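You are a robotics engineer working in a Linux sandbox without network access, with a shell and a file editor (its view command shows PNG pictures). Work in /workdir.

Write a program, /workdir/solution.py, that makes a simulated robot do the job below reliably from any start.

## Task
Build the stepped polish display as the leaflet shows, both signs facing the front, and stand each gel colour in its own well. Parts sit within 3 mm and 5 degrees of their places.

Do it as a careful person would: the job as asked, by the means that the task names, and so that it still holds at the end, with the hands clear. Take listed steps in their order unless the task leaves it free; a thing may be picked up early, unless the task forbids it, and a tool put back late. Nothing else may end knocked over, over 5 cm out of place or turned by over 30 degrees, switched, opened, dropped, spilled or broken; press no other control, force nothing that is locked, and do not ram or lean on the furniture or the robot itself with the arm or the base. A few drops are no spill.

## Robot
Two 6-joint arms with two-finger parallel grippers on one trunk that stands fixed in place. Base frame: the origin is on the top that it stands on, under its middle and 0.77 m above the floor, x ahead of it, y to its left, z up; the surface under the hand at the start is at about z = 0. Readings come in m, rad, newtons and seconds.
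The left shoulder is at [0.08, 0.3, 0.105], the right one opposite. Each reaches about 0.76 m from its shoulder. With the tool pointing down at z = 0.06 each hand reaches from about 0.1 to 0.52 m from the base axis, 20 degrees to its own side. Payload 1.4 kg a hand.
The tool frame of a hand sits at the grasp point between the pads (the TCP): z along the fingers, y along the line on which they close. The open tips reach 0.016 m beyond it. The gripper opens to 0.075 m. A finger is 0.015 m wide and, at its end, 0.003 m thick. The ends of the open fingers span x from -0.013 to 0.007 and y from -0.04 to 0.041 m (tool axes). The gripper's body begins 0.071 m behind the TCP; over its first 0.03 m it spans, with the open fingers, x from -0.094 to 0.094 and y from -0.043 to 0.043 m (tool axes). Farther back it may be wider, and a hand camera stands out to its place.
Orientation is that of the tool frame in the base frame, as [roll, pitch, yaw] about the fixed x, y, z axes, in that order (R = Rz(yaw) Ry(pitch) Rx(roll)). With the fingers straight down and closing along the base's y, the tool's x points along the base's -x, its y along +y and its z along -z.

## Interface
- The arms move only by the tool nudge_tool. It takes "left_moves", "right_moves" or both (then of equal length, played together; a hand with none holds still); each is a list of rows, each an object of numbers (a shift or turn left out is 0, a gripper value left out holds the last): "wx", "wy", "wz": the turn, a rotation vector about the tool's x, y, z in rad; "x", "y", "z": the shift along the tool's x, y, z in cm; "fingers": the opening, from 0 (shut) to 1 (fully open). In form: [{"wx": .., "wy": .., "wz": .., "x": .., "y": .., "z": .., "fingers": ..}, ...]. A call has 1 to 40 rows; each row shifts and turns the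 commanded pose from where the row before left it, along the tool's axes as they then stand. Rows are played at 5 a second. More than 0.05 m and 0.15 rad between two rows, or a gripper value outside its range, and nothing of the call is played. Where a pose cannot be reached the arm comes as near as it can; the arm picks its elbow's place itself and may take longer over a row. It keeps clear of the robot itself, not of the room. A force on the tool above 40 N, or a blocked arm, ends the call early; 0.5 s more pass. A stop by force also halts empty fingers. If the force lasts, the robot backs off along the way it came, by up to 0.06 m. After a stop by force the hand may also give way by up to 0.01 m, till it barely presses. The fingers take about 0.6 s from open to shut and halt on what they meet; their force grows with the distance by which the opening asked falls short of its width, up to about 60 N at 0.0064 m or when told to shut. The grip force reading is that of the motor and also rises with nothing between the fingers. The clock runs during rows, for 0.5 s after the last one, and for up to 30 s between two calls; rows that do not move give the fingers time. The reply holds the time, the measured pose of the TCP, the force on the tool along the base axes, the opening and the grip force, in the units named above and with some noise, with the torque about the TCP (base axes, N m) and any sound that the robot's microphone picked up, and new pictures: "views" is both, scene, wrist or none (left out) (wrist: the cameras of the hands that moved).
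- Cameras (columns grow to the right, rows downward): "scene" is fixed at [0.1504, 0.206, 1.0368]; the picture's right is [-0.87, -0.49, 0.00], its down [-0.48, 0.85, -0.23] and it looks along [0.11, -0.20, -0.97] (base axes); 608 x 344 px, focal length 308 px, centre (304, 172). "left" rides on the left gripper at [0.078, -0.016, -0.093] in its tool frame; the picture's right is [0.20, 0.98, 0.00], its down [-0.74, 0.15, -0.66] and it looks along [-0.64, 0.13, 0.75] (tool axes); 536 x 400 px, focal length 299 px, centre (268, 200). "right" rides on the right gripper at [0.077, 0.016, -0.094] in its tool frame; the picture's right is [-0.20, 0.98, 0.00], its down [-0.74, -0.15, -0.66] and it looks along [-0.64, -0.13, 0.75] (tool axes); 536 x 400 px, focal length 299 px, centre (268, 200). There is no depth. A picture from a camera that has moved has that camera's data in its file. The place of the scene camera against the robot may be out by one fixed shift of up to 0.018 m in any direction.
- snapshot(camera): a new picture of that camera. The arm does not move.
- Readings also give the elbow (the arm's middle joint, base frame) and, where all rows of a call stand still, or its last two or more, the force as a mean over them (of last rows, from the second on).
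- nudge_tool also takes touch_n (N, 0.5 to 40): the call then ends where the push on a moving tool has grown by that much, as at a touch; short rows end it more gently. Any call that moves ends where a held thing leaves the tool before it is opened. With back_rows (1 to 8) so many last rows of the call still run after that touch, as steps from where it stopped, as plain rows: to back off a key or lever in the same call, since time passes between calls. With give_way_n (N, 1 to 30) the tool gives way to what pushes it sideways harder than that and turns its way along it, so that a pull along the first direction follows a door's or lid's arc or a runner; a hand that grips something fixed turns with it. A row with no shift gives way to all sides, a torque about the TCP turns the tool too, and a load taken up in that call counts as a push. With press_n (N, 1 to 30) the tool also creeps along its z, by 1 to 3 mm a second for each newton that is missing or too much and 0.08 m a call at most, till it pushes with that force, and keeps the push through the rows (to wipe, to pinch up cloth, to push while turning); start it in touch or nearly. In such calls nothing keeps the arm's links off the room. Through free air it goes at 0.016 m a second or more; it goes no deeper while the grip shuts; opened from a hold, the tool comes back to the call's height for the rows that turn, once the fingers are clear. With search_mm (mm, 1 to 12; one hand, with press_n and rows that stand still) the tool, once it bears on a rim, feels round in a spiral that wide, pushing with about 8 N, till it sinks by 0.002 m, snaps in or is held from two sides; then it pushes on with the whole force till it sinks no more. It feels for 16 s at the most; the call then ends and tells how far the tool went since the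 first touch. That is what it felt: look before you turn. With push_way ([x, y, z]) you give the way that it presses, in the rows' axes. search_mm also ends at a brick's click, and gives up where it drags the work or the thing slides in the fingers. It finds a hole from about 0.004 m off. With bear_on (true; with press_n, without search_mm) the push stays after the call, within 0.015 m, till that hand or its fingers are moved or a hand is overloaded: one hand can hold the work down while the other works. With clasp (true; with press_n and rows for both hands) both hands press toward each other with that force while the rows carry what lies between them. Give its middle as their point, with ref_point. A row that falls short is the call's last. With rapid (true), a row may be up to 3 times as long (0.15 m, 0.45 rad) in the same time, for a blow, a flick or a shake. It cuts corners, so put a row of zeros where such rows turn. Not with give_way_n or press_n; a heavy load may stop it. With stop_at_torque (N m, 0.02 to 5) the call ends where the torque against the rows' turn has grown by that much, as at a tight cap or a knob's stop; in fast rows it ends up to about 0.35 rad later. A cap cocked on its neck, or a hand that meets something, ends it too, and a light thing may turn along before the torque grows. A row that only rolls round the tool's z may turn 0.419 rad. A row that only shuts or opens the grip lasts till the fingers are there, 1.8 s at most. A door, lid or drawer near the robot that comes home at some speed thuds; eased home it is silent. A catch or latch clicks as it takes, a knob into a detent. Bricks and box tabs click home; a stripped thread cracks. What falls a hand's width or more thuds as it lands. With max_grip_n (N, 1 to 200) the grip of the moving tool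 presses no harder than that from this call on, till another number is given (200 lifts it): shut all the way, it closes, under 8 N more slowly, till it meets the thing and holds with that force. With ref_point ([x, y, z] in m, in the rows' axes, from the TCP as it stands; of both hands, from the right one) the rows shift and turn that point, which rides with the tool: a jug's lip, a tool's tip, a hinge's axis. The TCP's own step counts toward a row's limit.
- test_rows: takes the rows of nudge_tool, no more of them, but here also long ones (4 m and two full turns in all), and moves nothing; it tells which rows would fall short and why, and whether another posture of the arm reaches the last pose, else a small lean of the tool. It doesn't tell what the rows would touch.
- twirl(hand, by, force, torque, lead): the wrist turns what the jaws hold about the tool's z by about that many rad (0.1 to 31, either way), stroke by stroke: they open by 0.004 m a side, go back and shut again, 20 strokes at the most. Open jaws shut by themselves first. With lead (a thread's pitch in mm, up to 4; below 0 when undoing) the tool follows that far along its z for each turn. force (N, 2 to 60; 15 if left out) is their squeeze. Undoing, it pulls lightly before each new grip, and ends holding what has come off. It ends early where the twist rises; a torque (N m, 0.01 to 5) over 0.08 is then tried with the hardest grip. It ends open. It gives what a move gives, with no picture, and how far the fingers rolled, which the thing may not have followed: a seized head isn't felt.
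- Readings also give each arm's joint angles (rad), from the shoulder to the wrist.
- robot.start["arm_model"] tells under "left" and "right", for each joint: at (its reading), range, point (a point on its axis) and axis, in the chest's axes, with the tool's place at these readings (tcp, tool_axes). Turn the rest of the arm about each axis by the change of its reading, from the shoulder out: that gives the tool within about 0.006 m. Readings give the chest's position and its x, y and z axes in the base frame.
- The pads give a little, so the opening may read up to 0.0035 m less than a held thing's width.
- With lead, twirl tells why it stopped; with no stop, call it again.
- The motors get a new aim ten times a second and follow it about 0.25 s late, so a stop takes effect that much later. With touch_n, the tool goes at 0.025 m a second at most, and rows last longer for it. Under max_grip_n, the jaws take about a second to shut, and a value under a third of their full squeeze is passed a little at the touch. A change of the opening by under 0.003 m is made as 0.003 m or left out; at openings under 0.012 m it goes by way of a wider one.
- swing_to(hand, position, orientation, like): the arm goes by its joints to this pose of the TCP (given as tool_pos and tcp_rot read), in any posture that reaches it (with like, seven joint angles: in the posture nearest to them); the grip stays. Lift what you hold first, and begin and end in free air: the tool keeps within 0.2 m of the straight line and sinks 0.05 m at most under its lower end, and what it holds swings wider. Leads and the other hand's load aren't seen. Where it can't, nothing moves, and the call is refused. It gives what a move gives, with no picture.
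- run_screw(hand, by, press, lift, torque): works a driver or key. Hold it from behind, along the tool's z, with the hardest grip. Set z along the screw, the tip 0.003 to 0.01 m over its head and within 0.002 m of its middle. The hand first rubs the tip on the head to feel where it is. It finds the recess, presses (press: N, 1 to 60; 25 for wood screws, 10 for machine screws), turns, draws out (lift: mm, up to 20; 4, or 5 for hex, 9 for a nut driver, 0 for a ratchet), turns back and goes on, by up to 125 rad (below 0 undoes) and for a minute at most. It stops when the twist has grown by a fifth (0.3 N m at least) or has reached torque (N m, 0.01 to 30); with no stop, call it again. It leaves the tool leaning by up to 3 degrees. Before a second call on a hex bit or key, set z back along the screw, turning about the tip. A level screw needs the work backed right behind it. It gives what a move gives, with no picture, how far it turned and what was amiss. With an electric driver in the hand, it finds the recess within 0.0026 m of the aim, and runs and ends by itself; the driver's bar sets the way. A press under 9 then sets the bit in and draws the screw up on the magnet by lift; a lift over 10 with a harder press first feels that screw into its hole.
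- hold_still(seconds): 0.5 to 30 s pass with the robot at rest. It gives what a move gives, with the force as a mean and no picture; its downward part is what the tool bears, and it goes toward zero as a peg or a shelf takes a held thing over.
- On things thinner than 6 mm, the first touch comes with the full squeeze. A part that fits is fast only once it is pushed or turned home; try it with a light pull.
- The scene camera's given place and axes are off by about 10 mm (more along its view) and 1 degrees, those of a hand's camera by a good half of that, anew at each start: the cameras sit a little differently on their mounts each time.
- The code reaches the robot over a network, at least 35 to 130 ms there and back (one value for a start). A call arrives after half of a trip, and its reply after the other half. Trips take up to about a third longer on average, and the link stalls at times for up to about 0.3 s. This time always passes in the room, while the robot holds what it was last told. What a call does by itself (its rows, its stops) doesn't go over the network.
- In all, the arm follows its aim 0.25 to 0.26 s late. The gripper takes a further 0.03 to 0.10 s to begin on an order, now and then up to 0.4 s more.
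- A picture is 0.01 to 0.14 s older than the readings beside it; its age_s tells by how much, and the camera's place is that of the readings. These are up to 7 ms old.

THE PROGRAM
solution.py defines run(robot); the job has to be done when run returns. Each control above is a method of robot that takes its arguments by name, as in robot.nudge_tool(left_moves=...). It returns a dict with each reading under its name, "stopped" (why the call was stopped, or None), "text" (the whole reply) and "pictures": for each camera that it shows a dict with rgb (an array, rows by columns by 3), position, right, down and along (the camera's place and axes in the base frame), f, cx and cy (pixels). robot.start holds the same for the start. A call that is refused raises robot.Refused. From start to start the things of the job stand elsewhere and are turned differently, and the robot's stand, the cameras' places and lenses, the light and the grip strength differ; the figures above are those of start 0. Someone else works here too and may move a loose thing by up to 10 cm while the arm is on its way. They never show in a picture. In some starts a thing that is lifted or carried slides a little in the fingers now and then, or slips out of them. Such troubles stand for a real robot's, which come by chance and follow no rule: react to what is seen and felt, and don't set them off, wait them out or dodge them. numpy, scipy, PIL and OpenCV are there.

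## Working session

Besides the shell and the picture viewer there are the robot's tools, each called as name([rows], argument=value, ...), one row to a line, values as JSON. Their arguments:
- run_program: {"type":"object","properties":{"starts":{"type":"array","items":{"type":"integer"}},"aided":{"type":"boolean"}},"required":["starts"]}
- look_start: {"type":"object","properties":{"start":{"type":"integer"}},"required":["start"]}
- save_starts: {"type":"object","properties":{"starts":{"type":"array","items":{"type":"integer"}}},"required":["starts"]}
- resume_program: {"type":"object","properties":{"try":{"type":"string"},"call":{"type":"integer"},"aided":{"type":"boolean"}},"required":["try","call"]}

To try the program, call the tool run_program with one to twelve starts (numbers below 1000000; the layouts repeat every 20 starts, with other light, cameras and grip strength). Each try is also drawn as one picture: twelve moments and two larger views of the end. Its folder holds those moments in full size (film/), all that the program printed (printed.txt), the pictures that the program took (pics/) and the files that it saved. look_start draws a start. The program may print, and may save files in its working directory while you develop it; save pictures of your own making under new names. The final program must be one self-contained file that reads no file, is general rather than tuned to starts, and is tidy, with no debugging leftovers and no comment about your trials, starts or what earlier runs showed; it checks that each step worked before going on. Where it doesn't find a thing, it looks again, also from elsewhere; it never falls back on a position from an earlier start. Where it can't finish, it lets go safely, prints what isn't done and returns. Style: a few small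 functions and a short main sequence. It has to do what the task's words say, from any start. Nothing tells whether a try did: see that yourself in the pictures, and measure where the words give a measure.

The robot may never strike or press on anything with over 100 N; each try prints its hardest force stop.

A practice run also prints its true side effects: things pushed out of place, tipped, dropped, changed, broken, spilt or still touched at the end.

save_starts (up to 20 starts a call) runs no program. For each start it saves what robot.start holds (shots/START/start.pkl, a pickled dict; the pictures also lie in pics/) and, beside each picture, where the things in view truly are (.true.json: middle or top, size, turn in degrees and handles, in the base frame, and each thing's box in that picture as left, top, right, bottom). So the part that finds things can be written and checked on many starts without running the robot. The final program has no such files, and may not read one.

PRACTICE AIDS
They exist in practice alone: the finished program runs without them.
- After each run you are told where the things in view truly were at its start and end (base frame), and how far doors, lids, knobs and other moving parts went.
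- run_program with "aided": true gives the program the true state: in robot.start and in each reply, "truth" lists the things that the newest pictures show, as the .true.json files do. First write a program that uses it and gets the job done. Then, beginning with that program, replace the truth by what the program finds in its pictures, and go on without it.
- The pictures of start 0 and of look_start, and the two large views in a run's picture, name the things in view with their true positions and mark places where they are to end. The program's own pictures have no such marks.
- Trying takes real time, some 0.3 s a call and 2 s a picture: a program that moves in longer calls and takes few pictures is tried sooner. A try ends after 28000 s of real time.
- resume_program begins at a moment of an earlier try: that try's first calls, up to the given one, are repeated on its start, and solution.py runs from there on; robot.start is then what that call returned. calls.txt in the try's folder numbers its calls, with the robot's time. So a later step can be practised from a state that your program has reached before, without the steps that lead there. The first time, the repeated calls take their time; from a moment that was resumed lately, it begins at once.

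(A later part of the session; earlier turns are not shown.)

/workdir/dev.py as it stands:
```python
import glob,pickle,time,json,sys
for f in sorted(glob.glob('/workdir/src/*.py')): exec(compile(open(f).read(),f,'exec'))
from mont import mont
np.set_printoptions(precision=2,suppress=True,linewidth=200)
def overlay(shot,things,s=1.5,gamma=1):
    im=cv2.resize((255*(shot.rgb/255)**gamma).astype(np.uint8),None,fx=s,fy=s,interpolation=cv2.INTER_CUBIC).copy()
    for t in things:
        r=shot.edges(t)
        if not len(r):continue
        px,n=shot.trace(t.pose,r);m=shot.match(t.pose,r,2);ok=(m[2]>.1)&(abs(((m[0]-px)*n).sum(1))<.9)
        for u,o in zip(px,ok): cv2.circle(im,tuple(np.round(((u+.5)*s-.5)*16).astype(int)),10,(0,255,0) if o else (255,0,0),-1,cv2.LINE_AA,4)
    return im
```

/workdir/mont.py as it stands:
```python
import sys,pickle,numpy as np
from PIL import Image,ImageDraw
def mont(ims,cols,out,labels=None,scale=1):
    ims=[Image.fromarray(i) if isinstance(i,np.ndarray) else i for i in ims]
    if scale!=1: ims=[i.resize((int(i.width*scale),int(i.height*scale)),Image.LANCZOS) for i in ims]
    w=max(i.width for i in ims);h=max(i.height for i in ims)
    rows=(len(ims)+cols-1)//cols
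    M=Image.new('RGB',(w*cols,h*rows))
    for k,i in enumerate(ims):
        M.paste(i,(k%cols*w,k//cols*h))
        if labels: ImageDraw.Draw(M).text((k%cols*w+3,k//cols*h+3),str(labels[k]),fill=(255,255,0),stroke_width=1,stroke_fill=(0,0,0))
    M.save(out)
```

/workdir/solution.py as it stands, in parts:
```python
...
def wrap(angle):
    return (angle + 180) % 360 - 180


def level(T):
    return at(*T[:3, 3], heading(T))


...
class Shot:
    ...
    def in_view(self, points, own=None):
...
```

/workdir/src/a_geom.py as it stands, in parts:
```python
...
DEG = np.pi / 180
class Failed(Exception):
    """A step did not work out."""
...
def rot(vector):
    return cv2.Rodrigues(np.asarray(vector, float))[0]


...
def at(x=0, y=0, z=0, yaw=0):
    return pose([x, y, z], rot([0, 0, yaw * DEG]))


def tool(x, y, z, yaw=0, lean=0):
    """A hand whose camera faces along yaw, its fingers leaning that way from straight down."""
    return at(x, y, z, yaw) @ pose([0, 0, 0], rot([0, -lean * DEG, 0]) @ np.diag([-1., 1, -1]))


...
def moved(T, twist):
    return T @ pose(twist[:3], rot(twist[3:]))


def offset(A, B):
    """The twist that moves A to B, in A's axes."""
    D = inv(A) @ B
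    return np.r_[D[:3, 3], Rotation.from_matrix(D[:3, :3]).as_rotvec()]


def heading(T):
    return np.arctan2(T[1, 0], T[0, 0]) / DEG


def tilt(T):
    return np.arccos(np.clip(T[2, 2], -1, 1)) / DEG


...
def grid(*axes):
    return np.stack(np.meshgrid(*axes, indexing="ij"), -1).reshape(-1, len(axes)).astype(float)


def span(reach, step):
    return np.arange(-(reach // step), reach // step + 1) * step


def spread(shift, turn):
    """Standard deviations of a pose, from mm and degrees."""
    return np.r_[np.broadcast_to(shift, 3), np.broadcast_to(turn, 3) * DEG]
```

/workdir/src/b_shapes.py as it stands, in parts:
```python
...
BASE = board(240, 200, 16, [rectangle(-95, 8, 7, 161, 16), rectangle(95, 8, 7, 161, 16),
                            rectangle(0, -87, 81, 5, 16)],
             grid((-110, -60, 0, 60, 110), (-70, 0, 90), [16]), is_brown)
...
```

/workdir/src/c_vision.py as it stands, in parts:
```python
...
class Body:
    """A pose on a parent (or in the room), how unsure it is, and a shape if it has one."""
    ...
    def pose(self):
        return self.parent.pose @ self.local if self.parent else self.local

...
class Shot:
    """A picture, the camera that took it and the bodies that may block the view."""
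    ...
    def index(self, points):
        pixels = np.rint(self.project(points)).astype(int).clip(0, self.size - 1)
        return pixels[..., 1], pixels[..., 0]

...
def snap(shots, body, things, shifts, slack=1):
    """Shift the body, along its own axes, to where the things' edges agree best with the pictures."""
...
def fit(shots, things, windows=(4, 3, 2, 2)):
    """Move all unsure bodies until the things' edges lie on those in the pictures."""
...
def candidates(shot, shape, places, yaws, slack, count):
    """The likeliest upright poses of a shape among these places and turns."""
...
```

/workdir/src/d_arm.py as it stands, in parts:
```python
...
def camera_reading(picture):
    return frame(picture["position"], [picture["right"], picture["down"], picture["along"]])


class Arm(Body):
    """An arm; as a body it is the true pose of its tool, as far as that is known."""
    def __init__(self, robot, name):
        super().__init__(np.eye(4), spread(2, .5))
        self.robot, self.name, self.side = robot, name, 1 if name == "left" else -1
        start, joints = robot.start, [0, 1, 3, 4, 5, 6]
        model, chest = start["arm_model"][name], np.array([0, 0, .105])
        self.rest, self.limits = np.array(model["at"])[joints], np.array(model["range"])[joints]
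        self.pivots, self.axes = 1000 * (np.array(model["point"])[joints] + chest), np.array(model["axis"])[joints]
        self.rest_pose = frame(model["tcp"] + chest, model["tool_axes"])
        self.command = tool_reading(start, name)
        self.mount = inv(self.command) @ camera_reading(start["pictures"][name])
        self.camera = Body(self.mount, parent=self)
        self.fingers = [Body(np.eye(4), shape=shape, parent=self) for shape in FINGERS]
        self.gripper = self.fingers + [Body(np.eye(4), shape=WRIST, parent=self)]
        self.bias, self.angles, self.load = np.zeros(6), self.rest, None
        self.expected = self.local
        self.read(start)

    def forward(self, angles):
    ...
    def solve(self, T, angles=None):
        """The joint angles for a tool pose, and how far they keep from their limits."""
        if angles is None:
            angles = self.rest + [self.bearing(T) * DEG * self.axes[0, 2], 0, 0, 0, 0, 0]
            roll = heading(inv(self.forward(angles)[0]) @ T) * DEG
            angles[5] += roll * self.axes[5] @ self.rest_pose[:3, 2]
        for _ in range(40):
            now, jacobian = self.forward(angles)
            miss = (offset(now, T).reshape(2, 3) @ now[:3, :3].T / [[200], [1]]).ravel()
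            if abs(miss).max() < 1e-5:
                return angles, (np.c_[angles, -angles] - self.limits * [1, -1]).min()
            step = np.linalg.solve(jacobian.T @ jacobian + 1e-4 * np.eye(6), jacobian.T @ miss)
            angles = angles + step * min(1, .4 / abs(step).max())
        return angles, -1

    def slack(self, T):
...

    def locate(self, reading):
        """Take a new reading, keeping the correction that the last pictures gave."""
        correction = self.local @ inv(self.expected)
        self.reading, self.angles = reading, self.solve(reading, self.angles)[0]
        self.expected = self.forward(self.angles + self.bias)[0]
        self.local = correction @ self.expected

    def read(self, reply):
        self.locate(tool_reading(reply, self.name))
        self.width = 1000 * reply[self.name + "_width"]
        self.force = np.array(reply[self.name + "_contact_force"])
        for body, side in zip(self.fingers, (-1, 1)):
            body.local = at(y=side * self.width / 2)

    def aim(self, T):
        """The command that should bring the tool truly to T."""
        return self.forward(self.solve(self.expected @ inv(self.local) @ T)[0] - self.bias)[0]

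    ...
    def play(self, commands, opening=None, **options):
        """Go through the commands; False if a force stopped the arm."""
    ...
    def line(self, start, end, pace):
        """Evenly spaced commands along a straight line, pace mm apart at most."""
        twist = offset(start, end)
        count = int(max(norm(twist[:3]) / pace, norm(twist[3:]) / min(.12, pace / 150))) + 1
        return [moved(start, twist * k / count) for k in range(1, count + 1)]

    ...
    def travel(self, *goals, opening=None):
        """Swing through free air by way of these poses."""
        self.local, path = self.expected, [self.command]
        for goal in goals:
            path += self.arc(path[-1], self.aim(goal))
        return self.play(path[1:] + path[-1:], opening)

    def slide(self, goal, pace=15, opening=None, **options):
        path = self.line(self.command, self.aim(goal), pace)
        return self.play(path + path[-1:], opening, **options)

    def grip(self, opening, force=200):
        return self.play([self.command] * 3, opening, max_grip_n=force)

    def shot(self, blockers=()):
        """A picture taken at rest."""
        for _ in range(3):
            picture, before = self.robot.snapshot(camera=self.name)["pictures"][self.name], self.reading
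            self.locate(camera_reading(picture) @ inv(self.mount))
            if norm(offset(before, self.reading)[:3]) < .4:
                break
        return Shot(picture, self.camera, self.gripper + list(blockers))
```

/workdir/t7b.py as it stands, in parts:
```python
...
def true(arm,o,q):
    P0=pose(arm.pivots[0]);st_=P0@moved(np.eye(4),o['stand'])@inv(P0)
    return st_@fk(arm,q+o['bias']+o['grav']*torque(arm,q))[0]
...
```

```bash
cd /workdir; cat > t8.py <<'EOF'
from dev import *
class R: pass
r=R();r.start=pickle.load(open('shots/0/start.pkl','rb'))
arm=Arm(r,'right')
print(arm.limits)
def zmax(x,y,yaw,lean):
    zs=[z for z in range(10,300,5) if arm.solve(tool(x,y,z,yaw,lean))[1]>.03]
    return (zs[0],zs[-1]) if zs else None
for yaw in (0,15):
  for y in (60,95,120,140):
    for x in (160,200,240,280):
        print(yaw,y,x,[zmax(x,y,yaw,l) for l in (0,10,20,30,40,50)])
EOF
python t8.py
```

```text
[[-2.58  3.02]
 [-1.54  2.06]
 [ 0.03  3.05]
 [-1.54  1.54]
 [ 0.03  3.11]
 [-2.06  2.06]]
0 60 160 [(10, 140), (10, 155), (10, 165), (10, 175), (10, 180), (10, 180)]
0 60 200 [(10, 135), (10, 155), (10, 170), (10, 185), (10, 200), (10, 215)]
0 60 240 [(10, 120), (10, 145), (10, 170), (10, 195), (10, 215), (10, 240)]
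0 60 280 [(10, 100), (10, 135), (10, 165), (10, 195), (10, 225), (10, 260)]
0 95 160 [(10, 120), (10, 135), (10, 150), (10, 155), (10, 165), (10, 165)]
0 95 200 [(10, 110), (10, 130), (10, 150), (10, 165), (10, 180), (10, 195)]
0 95 240 [(10, 95), (10, 120), (10, 150), (10, 170), (10, 195), (10, 220)]
0 95 280 [(10, 70), (10, 110), (10, 140), (10, 170), (10, 200), (10, 235)]
0 120 160 [(10, 105), (10, 120), (10, 130), (10, 140), (10, 145), (10, 150)]
0 120 200 [(10, 90), (10, 110), (10, 130), (10, 150), (10, 165), (10, 175)]
0 120 240 [(10, 70), (10, 100), (10, 125), (10, 150), (10, 175), (10, 200)]
0 120 280 [(10, 40), (10, 80), (10, 115), (10, 150), (10, 180), (10, 210)]
0 140 160 [(10, 85), (10, 100), (10, 115), (10, 125), (10, 130), (10, 135)]
0 140 200 [(10, 70), (10, 90), (10, 110), (10, 130), (10, 145), (10, 160)]
0 140 240 [(10, 45), (10, 75), (10, 105), (10, 130), (10, 155), (10, 180)]
0 140 280 [None, (10, 55), (10, 90), (10, 125), (10, 160), (10, 190)]
15 60 160 [(10, 135), (10, 165), (10, 190), (10, 215), (10, 240), (10, 265)]
15 60 200 [(10, 125), (10, 160), (10, 195), (10, 225), (10, 255), (10, 290)]
15 60 240 [(10, 115), (10, 155), (10, 190), (10, 230), (10, 265), (10, 295)]
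15 60 280 [(10, 95), (10, 140), (10, 185), (10, 230), (10, 270), (10, 295)]
15 95 160 [(10, 115), (10, 145), (10, 170), (10, 200), (10, 225), (10, 250)]
15 95 200 [(10, 100), (10, 140), (10, 175), (10, 205), (10, 240), (10, 275)]
15 95 240 [(10, 85), (10, 130), (10, 170), (10, 210), (10, 245), (10, 290)]
15 95 280 [(10, 60), (10, 115), (10, 160), (10, 205), (10, 250), (10, 295)]
15 120 160 [(10, 95), (10, 125), (10, 155), (10, 185), (10, 210), (10, 240)]
15 120 200 [(10, 80), (10, 120), (10, 155), (10, 190), (10, 225), (10, 260)]
15 120 240 [(10, 55), (10, 105), (10, 150), (10, 190), (10, 230), (10, 270)]
15 120 280 [(10, 25), (10, 85), (10, 140), (10, 185), (10, 230), (10, 275)]
15 140 160 [(10, 75), (10, 110), (10, 140), (10, 170), (10, 195), (10, 225)]
15 140 200 [(10, 55), (10, 100), (10, 135), (10, 175), (10, 210), (10, 245)]
15 140 240 [(10, 25), (10, 85), (10, 130), (10, 170), (10, 215), (10, 255)]
15 140 280 [None, (10, 60), (10, 115), (10, 165), (10, 210), (10, 255)]
```

```bash
cd /workdir; python - <<'EOF'
import re
s=open('src/d_arm.py').read()
s=s.replace('''        self.bias, self.angles, self.load = np.zeros(6), self.rest, None
        self.expected = self.local
        self.read(start)
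''','''        self.home = self.solve(tool(340, 300 * self.side, 70))[0]
        self.angles, self.expected, self.load = self.rest, self.local, None
        self.adopt(np.zeros(18))
        self.read(start)

    def adopt(self, errors):
        """Take on errors of the joints, the stand and the flange, given in their usual spreads."""
        self.errors, self.bias = errors, errors[:6] * [.8, .4, .5, 2.2, 1.7, 2.8] * DEG
        self.flange = moved(np.eye(4), errors[6:12] * spread((.6, .6, 1.5), (.25, .15, .1)))
        tip = rot((errors[12:15] * [.35, .4, .05] - [0, .45, 0]) * DEG)
        drift = self.forward(self.home)[0][:3, 3] - tip @ self.forward(self.home + self.bias)[0][:3, 3]
        self.stand = pose(drift + errors[15:] * [1.6, 1.4, 1], tip)

    def truly(self, angles):
        return self.stand @ self.forward(angles + self.bias)[0] @ self.flange

    def motors(self, T):
        """The motor angles that bring the tool truly to T, and how far they keep from their limits."""
        angles, solved = self.solve(inv(self.stand) @ T @ inv(self.flange))
        angles = angles - self.bias
        return angles, (np.c_[angles, -angles] - self.limits * [1, -1]).min() if solved else -1
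''')
s=s.replace('''"""The joint angles for a tool pose, and how far they keep from their limits."""''','''"""The joint angles for a tool pose, and whether there are any."""''')
s=s.replace("return angles, (np.c_[angles, -angles] - self.limits * [1, -1]).min()\n            step","return angles, True\n            step")
s=s.replace("        return angles, -1\n","        return angles, False\n")
s=re.sub(r'    def slack\(self, T\):.*?\n\n    def locate','    def locate',s,flags=re.S)
s=s.replace("self.expected = self.forward(self.angles + self.bias)[0]","self.expected = self.truly(self.angles)")
s=s.replace("self.forward(self.solve(self.expected @ inv(self.local) @ T)[0] - self.bias)[0]","self.forward(self.motors(self.expected @ inv(self.local) @ T)[0])[0]")
s=s.replace("super().__init__(np.eye(4), spread(2, .5))","super().__init__(np.eye(4))")
open('src/d_arm.py','w').write(s)
EOF
cat > src/e_calib.py <<'EOF'


# ---------------------------------------------------------------- getting to know the arms

def calibrate_camera(arm, pictures):
    """Find where the camera sits on the hand, from the open fingers that all its pictures share."""
    mean = dict(pictures[0], rgb=np.mean([picture["rgb"] for picture in pictures], axis=0))
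    shot = Shot(mean, arm.camera, [])
    snap([shot], arm.camera, arm.fingers, grid(*[span(21, 1.5)] * 3), 2)
    arm.camera.doubt = spread(5, .35)
    fit([shot], arm.fingers, (6, 4, 3, 2, 2))
    arm.camera.doubt = np.zeros(6)
    if min(body.support for body in arm.fingers) < .5:
        raise Failed(f"the {arm.name} camera does not show its fingers")


def calibrate_joints(sightings):
    """Fit the arms' errors to sightings (arm, angles, base seen from the tool); gives the base's pose."""
    arms = list(dict.fromkeys(arm for arm, _, _ in sightings))

    def soften(misses):
        return (misses / (1 + (misses ** 2).mean(-1, keepdims=True) / 6) ** .4).ravel()

    def cost(x):
        own, bases = x.reshape(len(arms), 21), {}
        for arm, values in zip(arms, own):
            arm.adopt(values[3:])
            bases[arm] = at(*values[:2], 0, values[2])
        misses = [offset(bases[arm], arm.truly(angles) @ seen) for arm, angles, seen in sightings]
        return np.r_[soften(misses / spread(.7, .17)), soften(2 * (own[0, :3] - own[-1, :3]) * [1, 1, 3]),
                     own[:, 3:].ravel()]

    guesses = [arm.truly(angles) @ seen for arm, angles, seen in sightings]
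    guess = min(guesses, key=lambda T: sum(min(norm(offset(T, U) / spread(3, 1)), 30) for U in guesses))
    x = np.ravel([np.r_[guess[:2, 3], heading(guess), arm.errors] for arm in arms])
    x = least_squares(cost, x, max_nfev=25).x
    cost(x)
    return at(*x[-21:-19], 0, x[-19])


def calibrate(views):
    """Find the base in these views (arm, picture) and the arms' errors with it."""
    sightings, base = {}, None
    for anywhere in (True, False, False):
        for k, (arm, picture) in enumerate(views):
            if k not in sightings:
                shot = arm.recall(picture)
                thing = find_base(shot) if anywhere or base is None else Body(base, spread(15, 3), BASE)
                if thing and hone([shot], thing, 15, 1 if anywhere else 5) > .92 and thing.seen > 300:
                    sightings[k] = arm, arm.angles, inv(arm.pose) @ thing.pose
        if sightings:
            base = calibrate_joints(list(sightings.values()))
    return base, [arm for arm, _, _ in sightings.values()]


def find_base(shot):
    places = grid(np.arange(130, 460, 6), span(160, 6), [0])
    found = search(shot, BASE, places, np.arange(-180, 180, 4.), spread(25, 5), 5)
    return found[0] if found else None
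EOF
cat >> src/c_vision.py <<'EOF'


def hone(shots, thing, reach, tries=3):
    """Fit one thing that may be off by reach, from several beginnings; gives the share of edges found."""
    start, best, dice = thing.local, (-1, 0, thing.local), np.random.default_rng(0)
    step, depth = max(1, reach / 8), np.minimum(reach, 2 * thing.doubt[:3])
    for attempt in range(tries + 1):
        thing.local = moved(start, dice.normal(size=6) * thing.doubt * [0, 0, 0, .6, .6, .6] * (attempt > 1))
        if attempt:
            snap(shots, thing, [thing], grid(*[span(d, step) for d in depth]), 2 + (reach > 12))
        fit(shots, [thing], (4, 3, 2, 2) if attempt < 2 else (10, 6, 4, 3, 2, 2))
        best = max(best, (thing.support, thing.seen, thing.local), key=lambda entry: entry[0])
        if best[0] > .92:
            break
    thing.support, thing.seen, thing.local = best
    return thing.support


def search(shot, shape, places, yaws, doubt, slack=3, count=6):
    """Bodies of this shape that the picture shows among these places, the best first."""
    found = [Body(T, doubt, shape) for T in candidates(shot, shape, places, yaws, slack, count)]
    for thing in found:
        fit([shot], [thing], (3 * slack, 2 * slack, slack, 3, 2))
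    return sorted(found, key=lambda thing: -thing.support * thing.seen ** .1)
EOF
python - <<'EOF'
s=open('/workdir/src/d_arm.py').read()
i=s.index("    def shot(self")
s=s[:i]+'''    def recall(self, picture, blockers=()):
        """Take the pose that the arm had for this picture."""
        self.locate(camera_reading(picture) @ inv(self.mount))
        return Shot(picture, self.camera, self.gripper + list(blockers))

    def picture(self):
        """A picture taken at rest."""
        for _ in range(3):
            picture, before = self.robot.snapshot(camera=self.name)["pictures"][self.name], self.reading
            self.locate(camera_reading(picture) @ inv(self.mount))
            if norm(offset(before, self.reading)[:3]) < .4:
                break
        return picture

    def shot(self, blockers=()):
        return self.recall(self.picture(), blockers)
'''
open('/workdir/src/d_arm.py','w').write(s)
EOF
cat >> dev.py <<'EOF'

class R: pass
def truth(st):
    d=json.load(open(glob.glob(f'/workdir/shots/{st%20}/pics/*scene*.true.json')[0]))
    return [(t['name'],at(1000*t['centre'][0],1000*t['centre'][1],1000*t['foot_top_z'][0],t['yaw'])) for t in d['things']]
def P(T): return '(%.1f %.1f %.1f y%.1f t%.1f)'%(*T[:3,3],heading(T),tilt(T))
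EOF
cat > t9.py <<'EOF'
from dev import *
for run,st in [(7,s) for s in (3,12,1,5)]+[(8,s) for s in (0,4,7,8,9,13)]:
    start,log=pickle.load(open(f'runs/00{run}_start{st}/log.pkl','rb'))
    r=R();r.start=start;arms=[Arm(r,n) for n in log];t=time.time()
    sel=[0,1,2,3,4] if run==7 else [0,1,3,8,12,14]
    for a in arms: calibrate_camera(a,[log[a.name][k] for k in sel]+[start['pictures'][a.name]])
    base,who=calibrate([(a,log[a.name][k]) for a in arms for k in sel])
    print(st,P(base),P(dict(truth(st))['display base']),[who.count(a) for a in arms],round(time.time()-t),[abs(a.errors).max().round(1) for a in arms])
    if run==8:
        E=[]
        for a in arms:
            for k,p in enumerate(log[a.name]):
                if k in sel: continue
                b=Body(base,spread(10,2),BASE);s=a.recall(p)
                if hone([s],b,10)>.92 and b.seen>330: E.append(offset(base,b.pose)/spread(1,1))
        print('    held out',len(E),np.sqrt(np.mean(np.square(E),0)))
EOF
python t9.py
```

```text
3 (303.8 -6.1 0.0 y-3.7 t0.0) (302.0 -6.0 0.0 y-4.0 t0.0) [5, 5] 29 [np.float64(1.2), np.float64(1.5)]
12 (248.6 30.8 0.0 y91.1 t0.0) (248.0 31.0 0.0 y91.0 t0.0) [5, 5] 24 [np.float64(1.6), np.float64(1.8)]
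1 (221.4 -36.6 0.0 y84.4 t0.0) (220.0 -35.0 0.0 y84.0 t0.0) [4, 5] 23 [np.float64(1.6), np.float64(2.8)]
5 (359.6 3.7 0.0 y-93.0 t0.0) (358.0 2.0 0.0 y-93.0 t0.0) [5, 5] 28 [np.float64(1.3), np.float64(1.7)]
0 (285.4 3.0 0.0 y166.5 t0.0) (286.0 3.0 0.0 y167.0 t0.0) [6, 6] 35 [np.float64(1.8), np.float64(2.3)]
    held out 20 [1.26 0.82 0.93 0.19 0.33 0.14]
4 (251.2 -9.8 0.0 y-161.9 t0.0) (252.0 -9.0 0.0 y-162.0 t0.0) [6, 6] 30 [np.float64(2.0), np.float64(2.0)]
    held out 16 [0.96 1.31 0.84 0.28 0.17 0.19]
7 (309.9 -3.7 0.0 y94.0 t0.0) (310.0 -4.0 0.0 y94.0 t0.0) [6, 6] 29 [np.float64(2.0), np.float64(1.4)]
    held out 15 [0.81 1.14 1.09 0.18 0.24 0.17]
8 (298.3 65.7 0.0 y-1.3 t0.0) (300.0 67.0 0.0 y-1.0 t0.0) [5, 6] 27 [np.float64(1.6), np.float64(2.3)]
    held out 12 [1.24 0.88 1.46 0.48 0.24 0.27]
9 (333.1 62.1 0.0 y5.0 t0.0) (333.0 62.0 0.0 y5.0 t0.0) [6, 6] 23 [np.float64(1.7), np.float64(1.4)]
    held out 16 [0.93 1.16 0.93 0.18 0.18 0.15]
13 (278.0 -50.8 0.0 y-85.3 t0.0) (278.0 -51.0 0.0 y-85.0 t0.0) [5, 6] 29 [np.float64(1.8), np.float64(1.0)]
    held out 16 [0.91 0.99 1.13 0.21 0.24 0.13]
```

```bash
cd /workdir; python - <<'EOF'
s=open('/workdir/src/d_arm.py').read()
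s=s.replace('''    def grip(self, opening''','''    def nudge(self, goal, **options):
        """Change the command by what the tool now lacks of the goal."""
        target = self.command @ inv(self.local) @ goal
        return self.play(self.line(self.command, target, options.pop("pace", 10)), **options)

    def settle(self, goal, tolerance=.5, tries=5):
        """Work against the joints' friction until the tool is at the goal."""
        for _ in range(tries):
            if norm(offset(self.local, goal) * [1, 1, 1, 80, 80, 80]) < tolerance:
                return True
            self.nudge(goal)
        return False

    def grip(self, opening''')
open('/workdir/src/d_arm.py','w').write(s)
EOF
cat > src/f_base.py <<'EOF'


# ---------------------------------------------------------------- the base

SURVEY = ((205, 125, 165, 48, 12), (190, 140, 125, 45, 26), (220, 70, 130, 5, 5),
          (171, 45, 150, 81, 19), (290, 125, 125, 105, 0), (270, 70, 150, 155, -32))


def mirrored(arm, x, y, z, yaw, lean):
    """A pose of the left hand, or its mirror image for the right one."""
    return tool(x, arm.side * y, z, -arm.side * yaw, lean)


def park(arm):
    arm.travel(mirrored(arm, 230, 300, 200, 10, 20))


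def survey(arms):
    """Look at the middle of the table with both hands; gives the base and the free lane it lies in."""
    views = []
    for arm in arms:
        park(arm)
    for arm in arms:
        for view in SURVEY:
            arm.travel(mirrored(arm, *view))
            views.append((arm, arm.picture()))
        park(arm)
        calibrate_camera(arm, [picture for owner, picture in views if owner is arm])
    resting = [arm.reading for arm in arms]
    base, seen_by = calibrate(views)
    if min(seen_by.count(arm) for arm in arms) < 2:
        raise Failed("the base was not found")
    lane = free_lane(views, base[1, 3])
    for arm, reading in zip(arms, resting):
        arm.locate(reading)
    return Body(base, spread(3, 1), BASE), lane


def free_lane(views, middle):
    """The right and left limits of the bare wood between the trays."""
    across, wood = np.arange(-300, 300, 2.), []
    points = grid(across, np.arange(220, 400, 6), [4])[:, [1, 0, 2]]
    for arm, picture in views:
        shot = arm.recall(picture)
        r, g, b = shot.image[shot.index(points)].T
        wood.append(np.where(shot.in_view(points), np.where((r > 1.15 * b) & (g > b), 1, -1), 0))
    taken = across[(np.sum(wood, 0).reshape(len(across), -1) < 0).mean(1) > .3]
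    return max([-300, *taken[taken < middle - 80]]), min([300, *taken[taken > middle + 80]])


def rim_grasps():
    """One finger in a long slot and one outside the base."""
    for side, y, facing, lean in itertools.product((-1, 1), (8, -45, 60), (90, -90), (0, 15)):
        yield tool(side * 109.25, y, 25, facing, lean), .004 * lean + .001 * abs(y - 8)


def plan_stroke(arms, start, goal):
    """The arm, grasp and way that bring the base nearest to its goal in one go."""
    turn = wrap(heading(goal) - heading(start))
    turns = [turn + 90 * k for k in sorted(range(-4, 5), key=lambda k: abs(wrap(90 * k))) if abs(turn + 90 * k) < 215]
    for turn in turns:
        way = [start, pose([0, 0, 26]) @ start]
        way += [at(*goal[:2, 3], 26, heading(start) + share * turn) for share in np.linspace(0, 1, 7)]
        way += [at(*goal[:2, 3], 0, heading(start) + turn)]
        options = [(min(.25, *(arm.motors(T @ grasp)[1] for T in way)), cost, arm, grasp)
                   for arm in arms for grasp, cost in rim_grasps()]
        slack, _, arm, grasp = max(options, key=lambda option: option[0] - option[1] * (option[0] > .08))
        if slack > .08:
            return arm, grasp, way
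    raise Failed("the base cannot be reached")
EOF
cat > ex4.py <<'EOF'

import pickle
np.set_printoptions(precision=2,suppress=True,linewidth=200)
def P(T): return '(%.1f %.1f %.1f y%.1f t%.1f)'%(*T[:3,3],heading(T),tilt(T))
def up(z): return pose([0,0,z])
def run(robot):
    arms=[Arm(robot,'left'),Arm(robot,'right')]
    base,lane=survey(arms)
    print(P(base.pose),lane)
    goal=at(255,np.mean(lane),0,-90)
    for stroke in range(3):
        if norm(offset(base.pose,goal)/spread(8,3))<1:break
        arm,grasp,way=plan_stroke(arms,base.pose,goal)
        other=arms[arm is arms[0]]
        print(arm.name,P(grasp),P(way[-1]))
        arm.travel(up(110)@base.pose@grasp,up(50)@base.pose@grasp,opening=24)
        print('hone',hone([arm.shot()],base,10),P(base.pose))
        base.local=level(base.local)
        arm.slide(up(12)@base.pose@grasp)
        print('hone',hone([arm.shot()],base,4),P(base.pose))
        base.local=level(base.local)
        for z in (12,12,12,9,9,4,0):
            arm.nudge(up(z)@base.pose@grasp);print(z,offset(up(z)@base.pose@grasp,arm.pose)/spread(1,1),arm.force)
        arm.grip(0);print('grip',arm.width,offset(base.pose@grasp,arm.pose)/spread(1,1),arm.force)
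        arm.slide(way[1]@grasp,5);print('lift',offset(way[1]@grasp,arm.pose)/spread(1,1),arm.force,arm.width)
        base.local=arm.pose@inv(grasp);base.doubt=spread(6,3)
        print('hone',hone([arm.shot()],base,10),P(base.pose))
        path=[arm.command]
        for T in way[2:-1]: path+=arm.line(path[-1],arm.aim(T@grasp),12)
        arm.play(path[1:]);print('turned',offset(way[-2]@grasp,arm.pose)/spread(1,1),arm.force,arm.width)
        base.local=arm.pose@inv(grasp)
        print('hone',hone([arm.shot()],base,10),P(base.pose))
        arm.slide(up(1)@way[-1]@grasp,5);print('down',offset(way[-1]@grasp,arm.pose)/spread(1,1),arm.force,arm.width)
        arm.grip(25);arm.slide(up(60)@arm.pose,10)
        base.local=way[-1]
        print('hone',hone([arm.shot()],base,10),P(base.pose));base.local=level(base.local)
        arm.travel(up(60)@arm.pose);park(arm)
EOF
cat src/*.py ex4.py > solution.py; python - <<'EOF'
import sys;sys.path.insert(0,'/workdir')
from dev import *
for run,st in [(7,s) for s in (3,12,1,5)]+[(8,s) for s in (0,4,7,8,9,13)]:
    start,log=pickle.load(open(f'runs/00{run}_start{st}/log.pkl','rb'))
    r=R();r.start=start;arms=[Arm(r,n) for n in log]
    B=dict(truth(st))['display base'];goal=at(255,0,0,-90);t=time.time()
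    for k in range(3):
        arm,grasp,way=plan_stroke(arms,B,goal);print(st,P(B),arm.name,P(grasp),P(way[-1]),round(time.time()-t));B=way[-1]
        if abs(wrap(heading(B)+90))<1:break
EOF
```

```text
3 (302.0 -6.0 0.0 y-4.0 t0.0) right (-109.2 8.0 25.0 y-90.0 t165.0) (255.0 0.0 0.0 y-90.0 t0.0) 1
12 (248.0 31.0 0.0 y91.0 t0.0) left (109.2 8.0 25.0 y90.0 t180.0) (255.0 0.0 0.0 y-90.0 t0.0) 1
1 (220.0 -35.0 0.0 y84.0 t0.0) left (109.2 8.0 25.0 y90.0 t180.0) (255.0 0.0 0.0 y-90.0 t0.0) 1
5 (358.0 2.0 0.0 y-93.0 t0.0) left (-109.2 8.0 25.0 y-90.0 t180.0) (255.0 0.0 0.0 y-90.0 t0.0) 1
0 (286.0 3.0 0.0 y167.0 t0.0) left (-109.2 8.0 25.0 y-90.0 t165.0) (255.0 0.0 0.0 y-90.0 t0.0) 1
4 (252.0 -9.0 0.0 y-162.0 t0.0) left (-109.2 8.0 25.0 y-90.0 t180.0) (255.0 0.0 0.0 y-90.0 t0.0) 1
7 (310.0 -4.0 0.0 y94.0 t0.0) left (109.2 8.0 25.0 y90.0 t180.0) (255.0 0.0 0.0 y-90.0 t0.0) 1
8 (300.0 67.0 0.0 y-1.0 t0.0) right (-109.2 8.0 25.0 y-90.0 t165.0) (255.0 0.0 0.0 y-90.0 t0.0) 1
9 (333.0 62.0 0.0 y5.0 t0.0) right (-109.2 8.0 25.0 y-90.0 t165.0) (255.0 0.0 0.0 y-90.0 t0.0) 1
13 (278.0 -51.0 0.0 y-85.0 t0.0) left (-109.2 8.0 25.0 y-90.0 t180.0) (255.0 0.0 0.0 y-90.0 t0.0) 1
```

run_program(starts=[12])

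```text
start 12: the program ran to its end; ended at 122 s after 65 calls; force stops 0; side effects: none; picture: runs/009_start12/film.png
truly, at the start (base frame, m): display base middle [0.248, 0.031, 0.008], turned 91.0 degrees; header sign middle [0.3, -0.479, 0.029], turned -177.0 degrees; price sign middle [0.439, 0.315, 0.022], turned -87.0 degrees; bottle shelf middle [0.234, 0.307, 0.02], turned -86.0 degrees; bottle shelf middle [0.307, 0.308, 0.02], turned -88.0 degrees; bottle shelf middle [0.38, 0.309, 0.02], turned -87.0 degrees; side panel middle [0.306, -0.429, 0.087], turned -87.0 degrees; side panel middle [0.303, -0.379, 0.087], turned -87.0 degrees; pink gel polish middle [0.354, -0.214, 0.04], turned -90.0 degrees; red gel polish middle [0.238, -0.272, 0.04], turned -90.0 degrees; orange gel polish middle [0.423, -0.149, 0.04], turned -61.0 degrees; yellow gel polish middle [0.296, -0.214, 0.04], turned -90.0 degrees; green gel polish middle [0.412, -0.272, 0.04], turned -90.0 degrees; teal gel polish middle [0.238, -0.156, 0.04], turned -90.0 degrees; blue gel polish middle [0.296, -0.272, 0.04], turned -90.0 degrees; purple gel polish middle [0.412, -0.214, 0.04], turned -90.0 degrees
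truly, at the end (base frame, m): display base middle [0.252, 0.034, 0.008], turned -90.0 degrees; header sign middle [0.3, -0.479, 0.029], turned -177.0 degrees; price sign middle [0.439, 0.315, 0.022], turned -87.0 degrees; bottle shelf middle [0.234, 0.307, 0.02], turned -86.0 degrees; bottle shelf middle [0.307, 0.308, 0.02], turned -88.0 degrees; bottle shelf middle [0.38, 0.309, 0.02], turned -87.0 degrees; side panel middle [0.306, -0.429, 0.087], turned -87.0 degrees; side panel middle [0.303, -0.379, 0.087], turned -87.0 degrees; pink gel polish middle [0.354, -0.214, 0.04], turned -90.0 degrees; red gel polish middle [0.238, -0.272, 0.04], turned -90.0 degrees; orange gel polish middle [0.423, -0.149, 0.04], turned -61.0 degrees; yellow gel polish middle [0.296, -0.214, 0.04], turned -90.0 degrees; green gel polish middle [0.412, -0.272, 0.04], turned -90.0 degrees; teal gel polish middle [0.178, -0.144, 0.019], turned -107.0 degrees; blue gel polish middle [0.296, -0.272, 0.04], turned -90.0 degrees; purple gel polish middle [0.412, -0.214, 0.04], turned -90.0 degrees
(248.9 30.4 0.0 y91.2 t0.0) (np.float64(-122.0), np.float64(184.0))
left (109.2 -45.0 25.0 y90.0 t180.0) (255.0 31.0 0.0 y-90.0 t0.0)
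hone 1.0 (248.6 30.7 1.5 y91.3 t1.3)
hone 0.9817073170731707 (249.9 30.1 -0.7 y91.3 t0.9)
12 [ 0.63  0.6   0.32 -0.07  0.3  -0.2 ] [ 0.8 -1.2  0.8]
12 [-0.48 -0.36  1.05 -0.19 -0.09  0.2 ] [-1.3  2.3 -0.5]
12 [-0.17 -0.25  0.67 -0.08 -0.04  0.2 ] [0.1 0.  0.3]
9 [ 0.31  0.27 -0.91 -0.06 -0.05 -0.32] [ 0.4 -0.1  0. ]
9 [ 0.19  0.16 -0.22 -0.08 -0.1   0.08] [-0.4  1.   0. ]
4 [-0.59  0.63 -0.82 -0.02 -0.21 -0.03] [-0.4  0.7  0.3]
0 [ 0.04 -0.39  0.23 -0.07  0.19  0.08] [ 1.  -0.1  0.3]
grip 21.3 [-0.06  0.12  0.33  0.04  0.07 -0.03] [ 1.2 -1.2  0.4]
lift [-1.13  9.1  10.7  -3.29  0.06 -0.15] [ 0.6 -0.2 -6.1] 21.3
hone 0.9513888888888888 (252.2 41.2 8.6 y91.5 t3.8)
turned [-6.97  6.36 12.22 -1.13 -2.56  0.01] [-1.4  1.8 -4.9] 21.3
hone 0.993103448275862 (246.4 26.5 10.2 y-89.9 t2.7)
down [-2.5   2.24 -1.38 -0.71 -0.73 -0.09] [ 0.9 -0.3  1.5] 21.3
hone 1.0 (252.6 32.0 3.5 y-90.0 t1.6)
```

View /workdir/runs/009_start12/film.png

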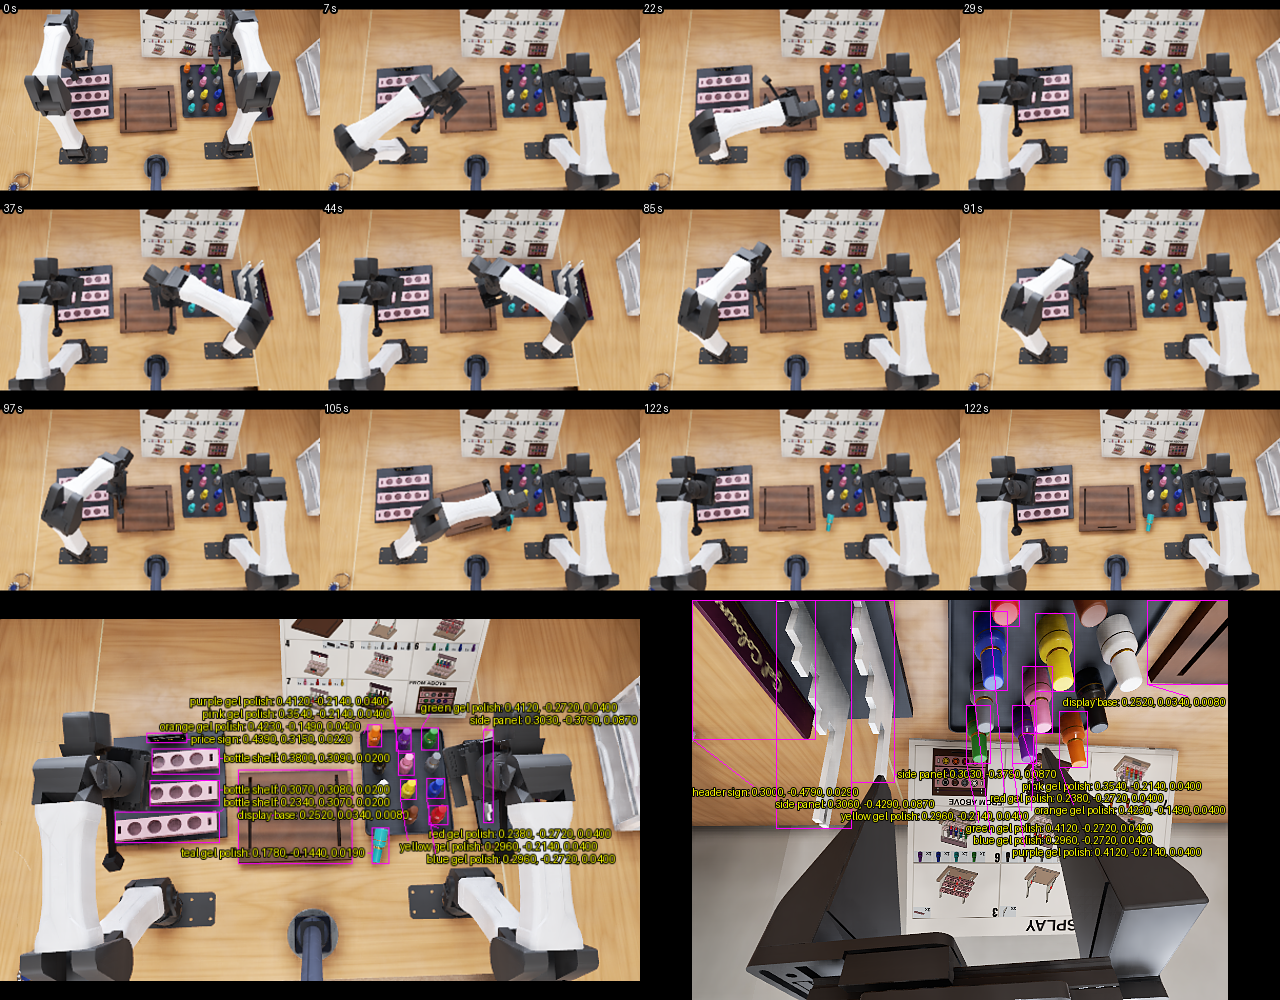

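```bash
cd /workdir; ls runs/009_start12 runs/009_start12/pics runs/009_start12/film | head -70 | tr '\n' ' '; tail -30 runs/009_start12/calls.txt | cut -c1-160
```

```text
runs/009_start12: calls.txt film film.png pics printed.txt solution.py  runs/009_start12/film: 00_0s.png 01_7s.png 02_22s.png 03_29s.png 04_37s.png 05_44s.png 06_85s.png 07_91s.png 08_97s.png 09_105s.png 10_122s.png 11_122s.png  runs/009_start12/pics: 000_left.json 000_left.png 000_right.json 000_right.png 000_scene.json 000_scene.png 005_left.json 005_left.png 006_left.json 006_left.png 008_left.json 008_left.png 009_left.json 009_left.png 011_left.json 011_left.png 012_left.json 012_left.png 015_left.json 015_left.png 016_left.json 016_left.png 018_left.json 018_left.png 019_left.json 019_left.png 022_left.json 022_left.png 023_left.json 023_left.png 027_right.json 027_right.png 028_right.json 028_right.png 030_right.json 030_right.png 031_right.json 031_right.png 034_right.json 034_right.png 036_right.json 036_right.png 037_right.json 037_right.png 040_right.json 040_right.png 041_right.json 36 47.2 s nudge_tool
37 47.4 s snapshot
38 47.6 s snapshot
39 54.5 s nudge_tool
40 85.3 s nudge_tool
41 85.5 s snapshot
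42 85.6 s snapshot
43 87.1 s nudge_tool
44 87.2 s snapshot
45 88.1 s nudge_tool
46 89.0 s nudge_tool
47 89.9 s nudge_tool
48 90.7 s nudge_tool
49 91.6 s nudge_tool
50 92.4 s nudge_tool
51 93.3 s nudge_tool
52 94.5 s nudge_tool
53 96.6 s nudge_tool
54 96.7 s snapshot
55 105.4 s nudge_tool
56 106.7 s nudge_tool
57 106.8 s snapshot
58 107.0 s snapshot
59 109.0 s nudge_tool
60 110.7 s nudge_tool
61 112.9 s nudge_tool
62 113.1 s snapshot
63 113.2 s snapshot
64 114.6 s nudge_tool
65 122.3 s nudge_tool
```

```bash
cd /workdir; python - <<'EOF'
from PIL import Image
from mont import mont
d='runs/009_start12/'
a=[Image.open(d+'film/'+f) for f in ('02_22s.png','09_105s.png','10_122s.png')]
print(a[0].size)
W,H=a[0].size
c=lambda im,x,y:im.crop((int(W*x),int(H*y),int(W*(x+.4)),int(H*(y+.6)))).resize((640,540),Image.LANCZOS)
mont([c(a[0],.25,.15),c(a[1],.35,.2),c(a[2],.0,.2)],3,'v/a.png')
EOF
```

```text
(640, 400)
```

View /workdir/v/a.png

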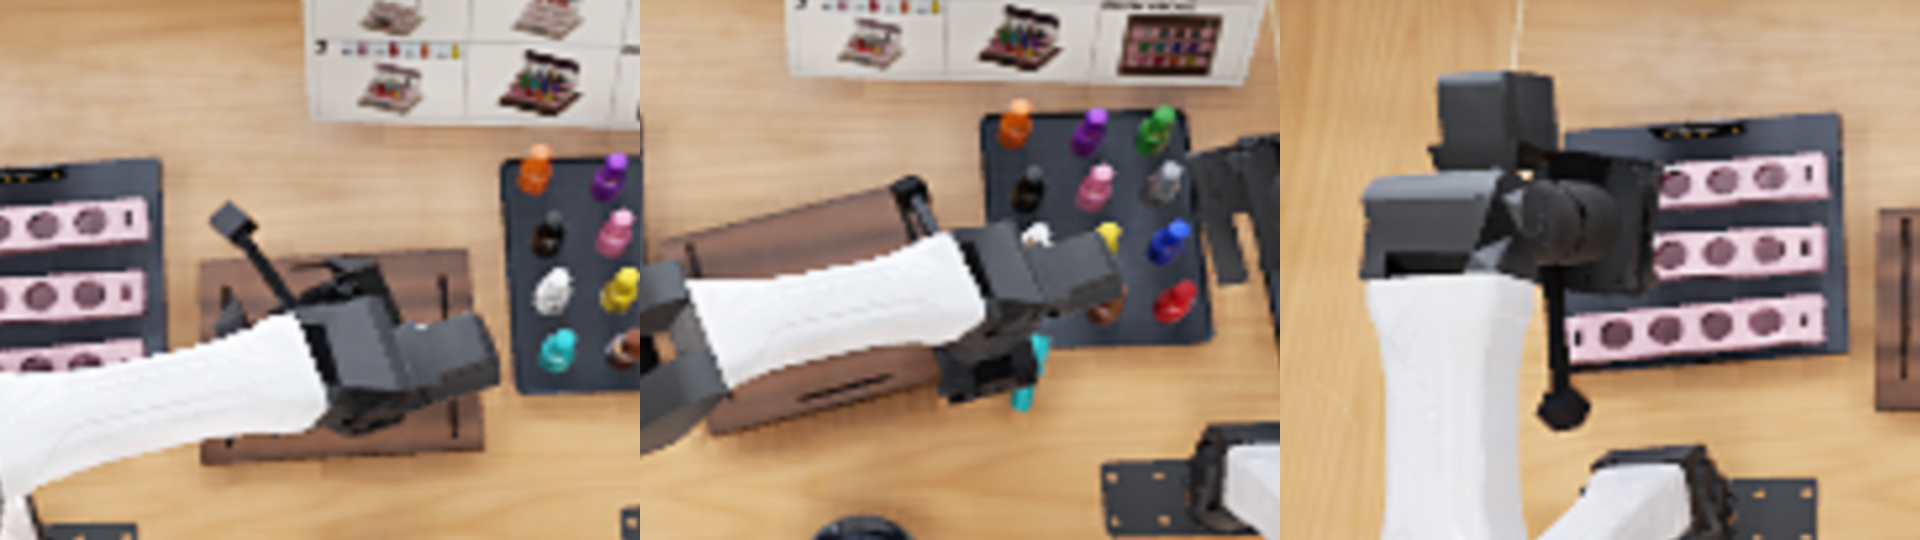

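```bash
cd /workdir; cat > ex5.py <<'EOF'

import pickle
np.set_printoptions(precision=2,suppress=True,linewidth=200)
def run(robot):
    arms=[Arm(robot,'left'),Arm(robot,'right')];log=[]
    rng=np.random.default_rng(0)
    for arm in arms: park(arm)
    arm=arms[1];T=tool(260,-20,100,10,20)
    arm.travel(T);q0=arm.solve(arm.command)[0]
    def go(qs,tag):
        arm.play([arm.forward(q)[0] for q in qs]);log.append((tag,qs[-1],arm.angles.copy(),arm.force))
    # staircase in every joint at once
    unit=np.array([1,1,1,3,3,6])*1e-3
    k=0
    for d in [1]*12+[-1]*16+[1]*10:
        k+=d;go([q0+k*unit*.6],'stair')
    for name,amps in (('none',[0]),('d1',[3,-2.5,2,-1.6,1.2,-.8,.4,0]),('d2',[4,4,-3,-3,2.3,2.3,-1.7,-1.7,1.2,1.2,-.7,-.7,0]),('d3',[6,-5,4,-3.3,2.6,-2,1.4,-.7,0])):
        for i in range(12):
            q=q0+rng.normal(size=6)*unit*2
            go([q+a*unit for a in amps],name)
    pickle.dump(log,open('log.pkl','wb'))
EOF
cat src/*.py ex5.py > solution.py
```

```text
(no output)
```

run_program(starts=[12])

```text
start 12: the program ran to its end; ended at 147 s after 89 calls; force stops 0; side effects: none; picture: runs/010_start12/film.png
truly, at the start (base frame, m): display base middle [0.248, 0.031, 0.008], turned 91.0 degrees; header sign middle [0.3, -0.479, 0.029], turned -177.0 degrees; price sign middle [0.439, 0.315, 0.022], turned -87.0 degrees; bottle shelf middle [0.234, 0.307, 0.02], turned -86.0 degrees; bottle shelf middle [0.307, 0.308, 0.02], turned -88.0 degrees; bottle shelf middle [0.38, 0.309, 0.02], turned -87.0 degrees; side panel middle [0.306, -0.429, 0.087], turned -87.0 degrees; side panel middle [0.303, -0.379, 0.087], turned -87.0 degrees; pink gel polish middle [0.354, -0.214, 0.04], turned -90.0 degrees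; red gel polish middle [0.238, -0.272, 0.04], turned -90.0 degrees; orange gel polish middle [0.423, -0.149, 0.04], turned -61.0 degrees; yellow gel polish middle [0.296, -0.214, 0.04], turned -90.0 degrees; green gel polish middle [0.412, -0.272, 0.04], turned -90.0 degrees; teal gel polish middle [0.238, -0.156, 0.04], turned -90.0 degrees; blue gel polish middle [0.296, -0.272, 0.04], turned -90.0 degrees; purple gel polish middle [0.412, -0.214, 0.04], turned -90.0 degrees
truly, at the end (base frame, m): display base middle [0.248, 0.031, 0.008], turned 91.0 degrees; header sign middle [0.3, -0.479, 0.029], turned -177.0 degrees; price sign middle [0.439, 0.315, 0.022], turned -87.0 degrees; bottle shelf middle [0.234, 0.307, 0.02], turned -86.0 degrees; bottle shelf middle [0.307, 0.308, 0.02], turned -88.0 degrees; bottle shelf middle [0.38, 0.309, 0.02], turned -87.0 degrees; side panel middle [0.306, -0.429, 0.087], turned -87.0 degrees; side panel middle [0.303, -0.379, 0.087], turned -87.0 degrees; pink gel polish middle [0.354, -0.214, 0.04], turned -90.0 degrees; orange gel polish middle [0.423, -0.149, 0.04], turned -61.0 degrees; yellow gel polish middle [0.296, -0.214, 0.04], turned -90.0 degrees; green gel polish middle [0.412, -0.272, 0.04], turned -90.0 degrees; teal gel polish middle [0.238, -0.156, 0.04], turned -90.0 degrees; blue gel polish middle [0.296, -0.272, 0.04], turned -90.0 degrees; purple gel polish middle [0.412, -0.214, 0.04], turned -90.0 degrees; white gel polish middle [0.296, -0.156, 0.04], turned -90.0 degrees
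```

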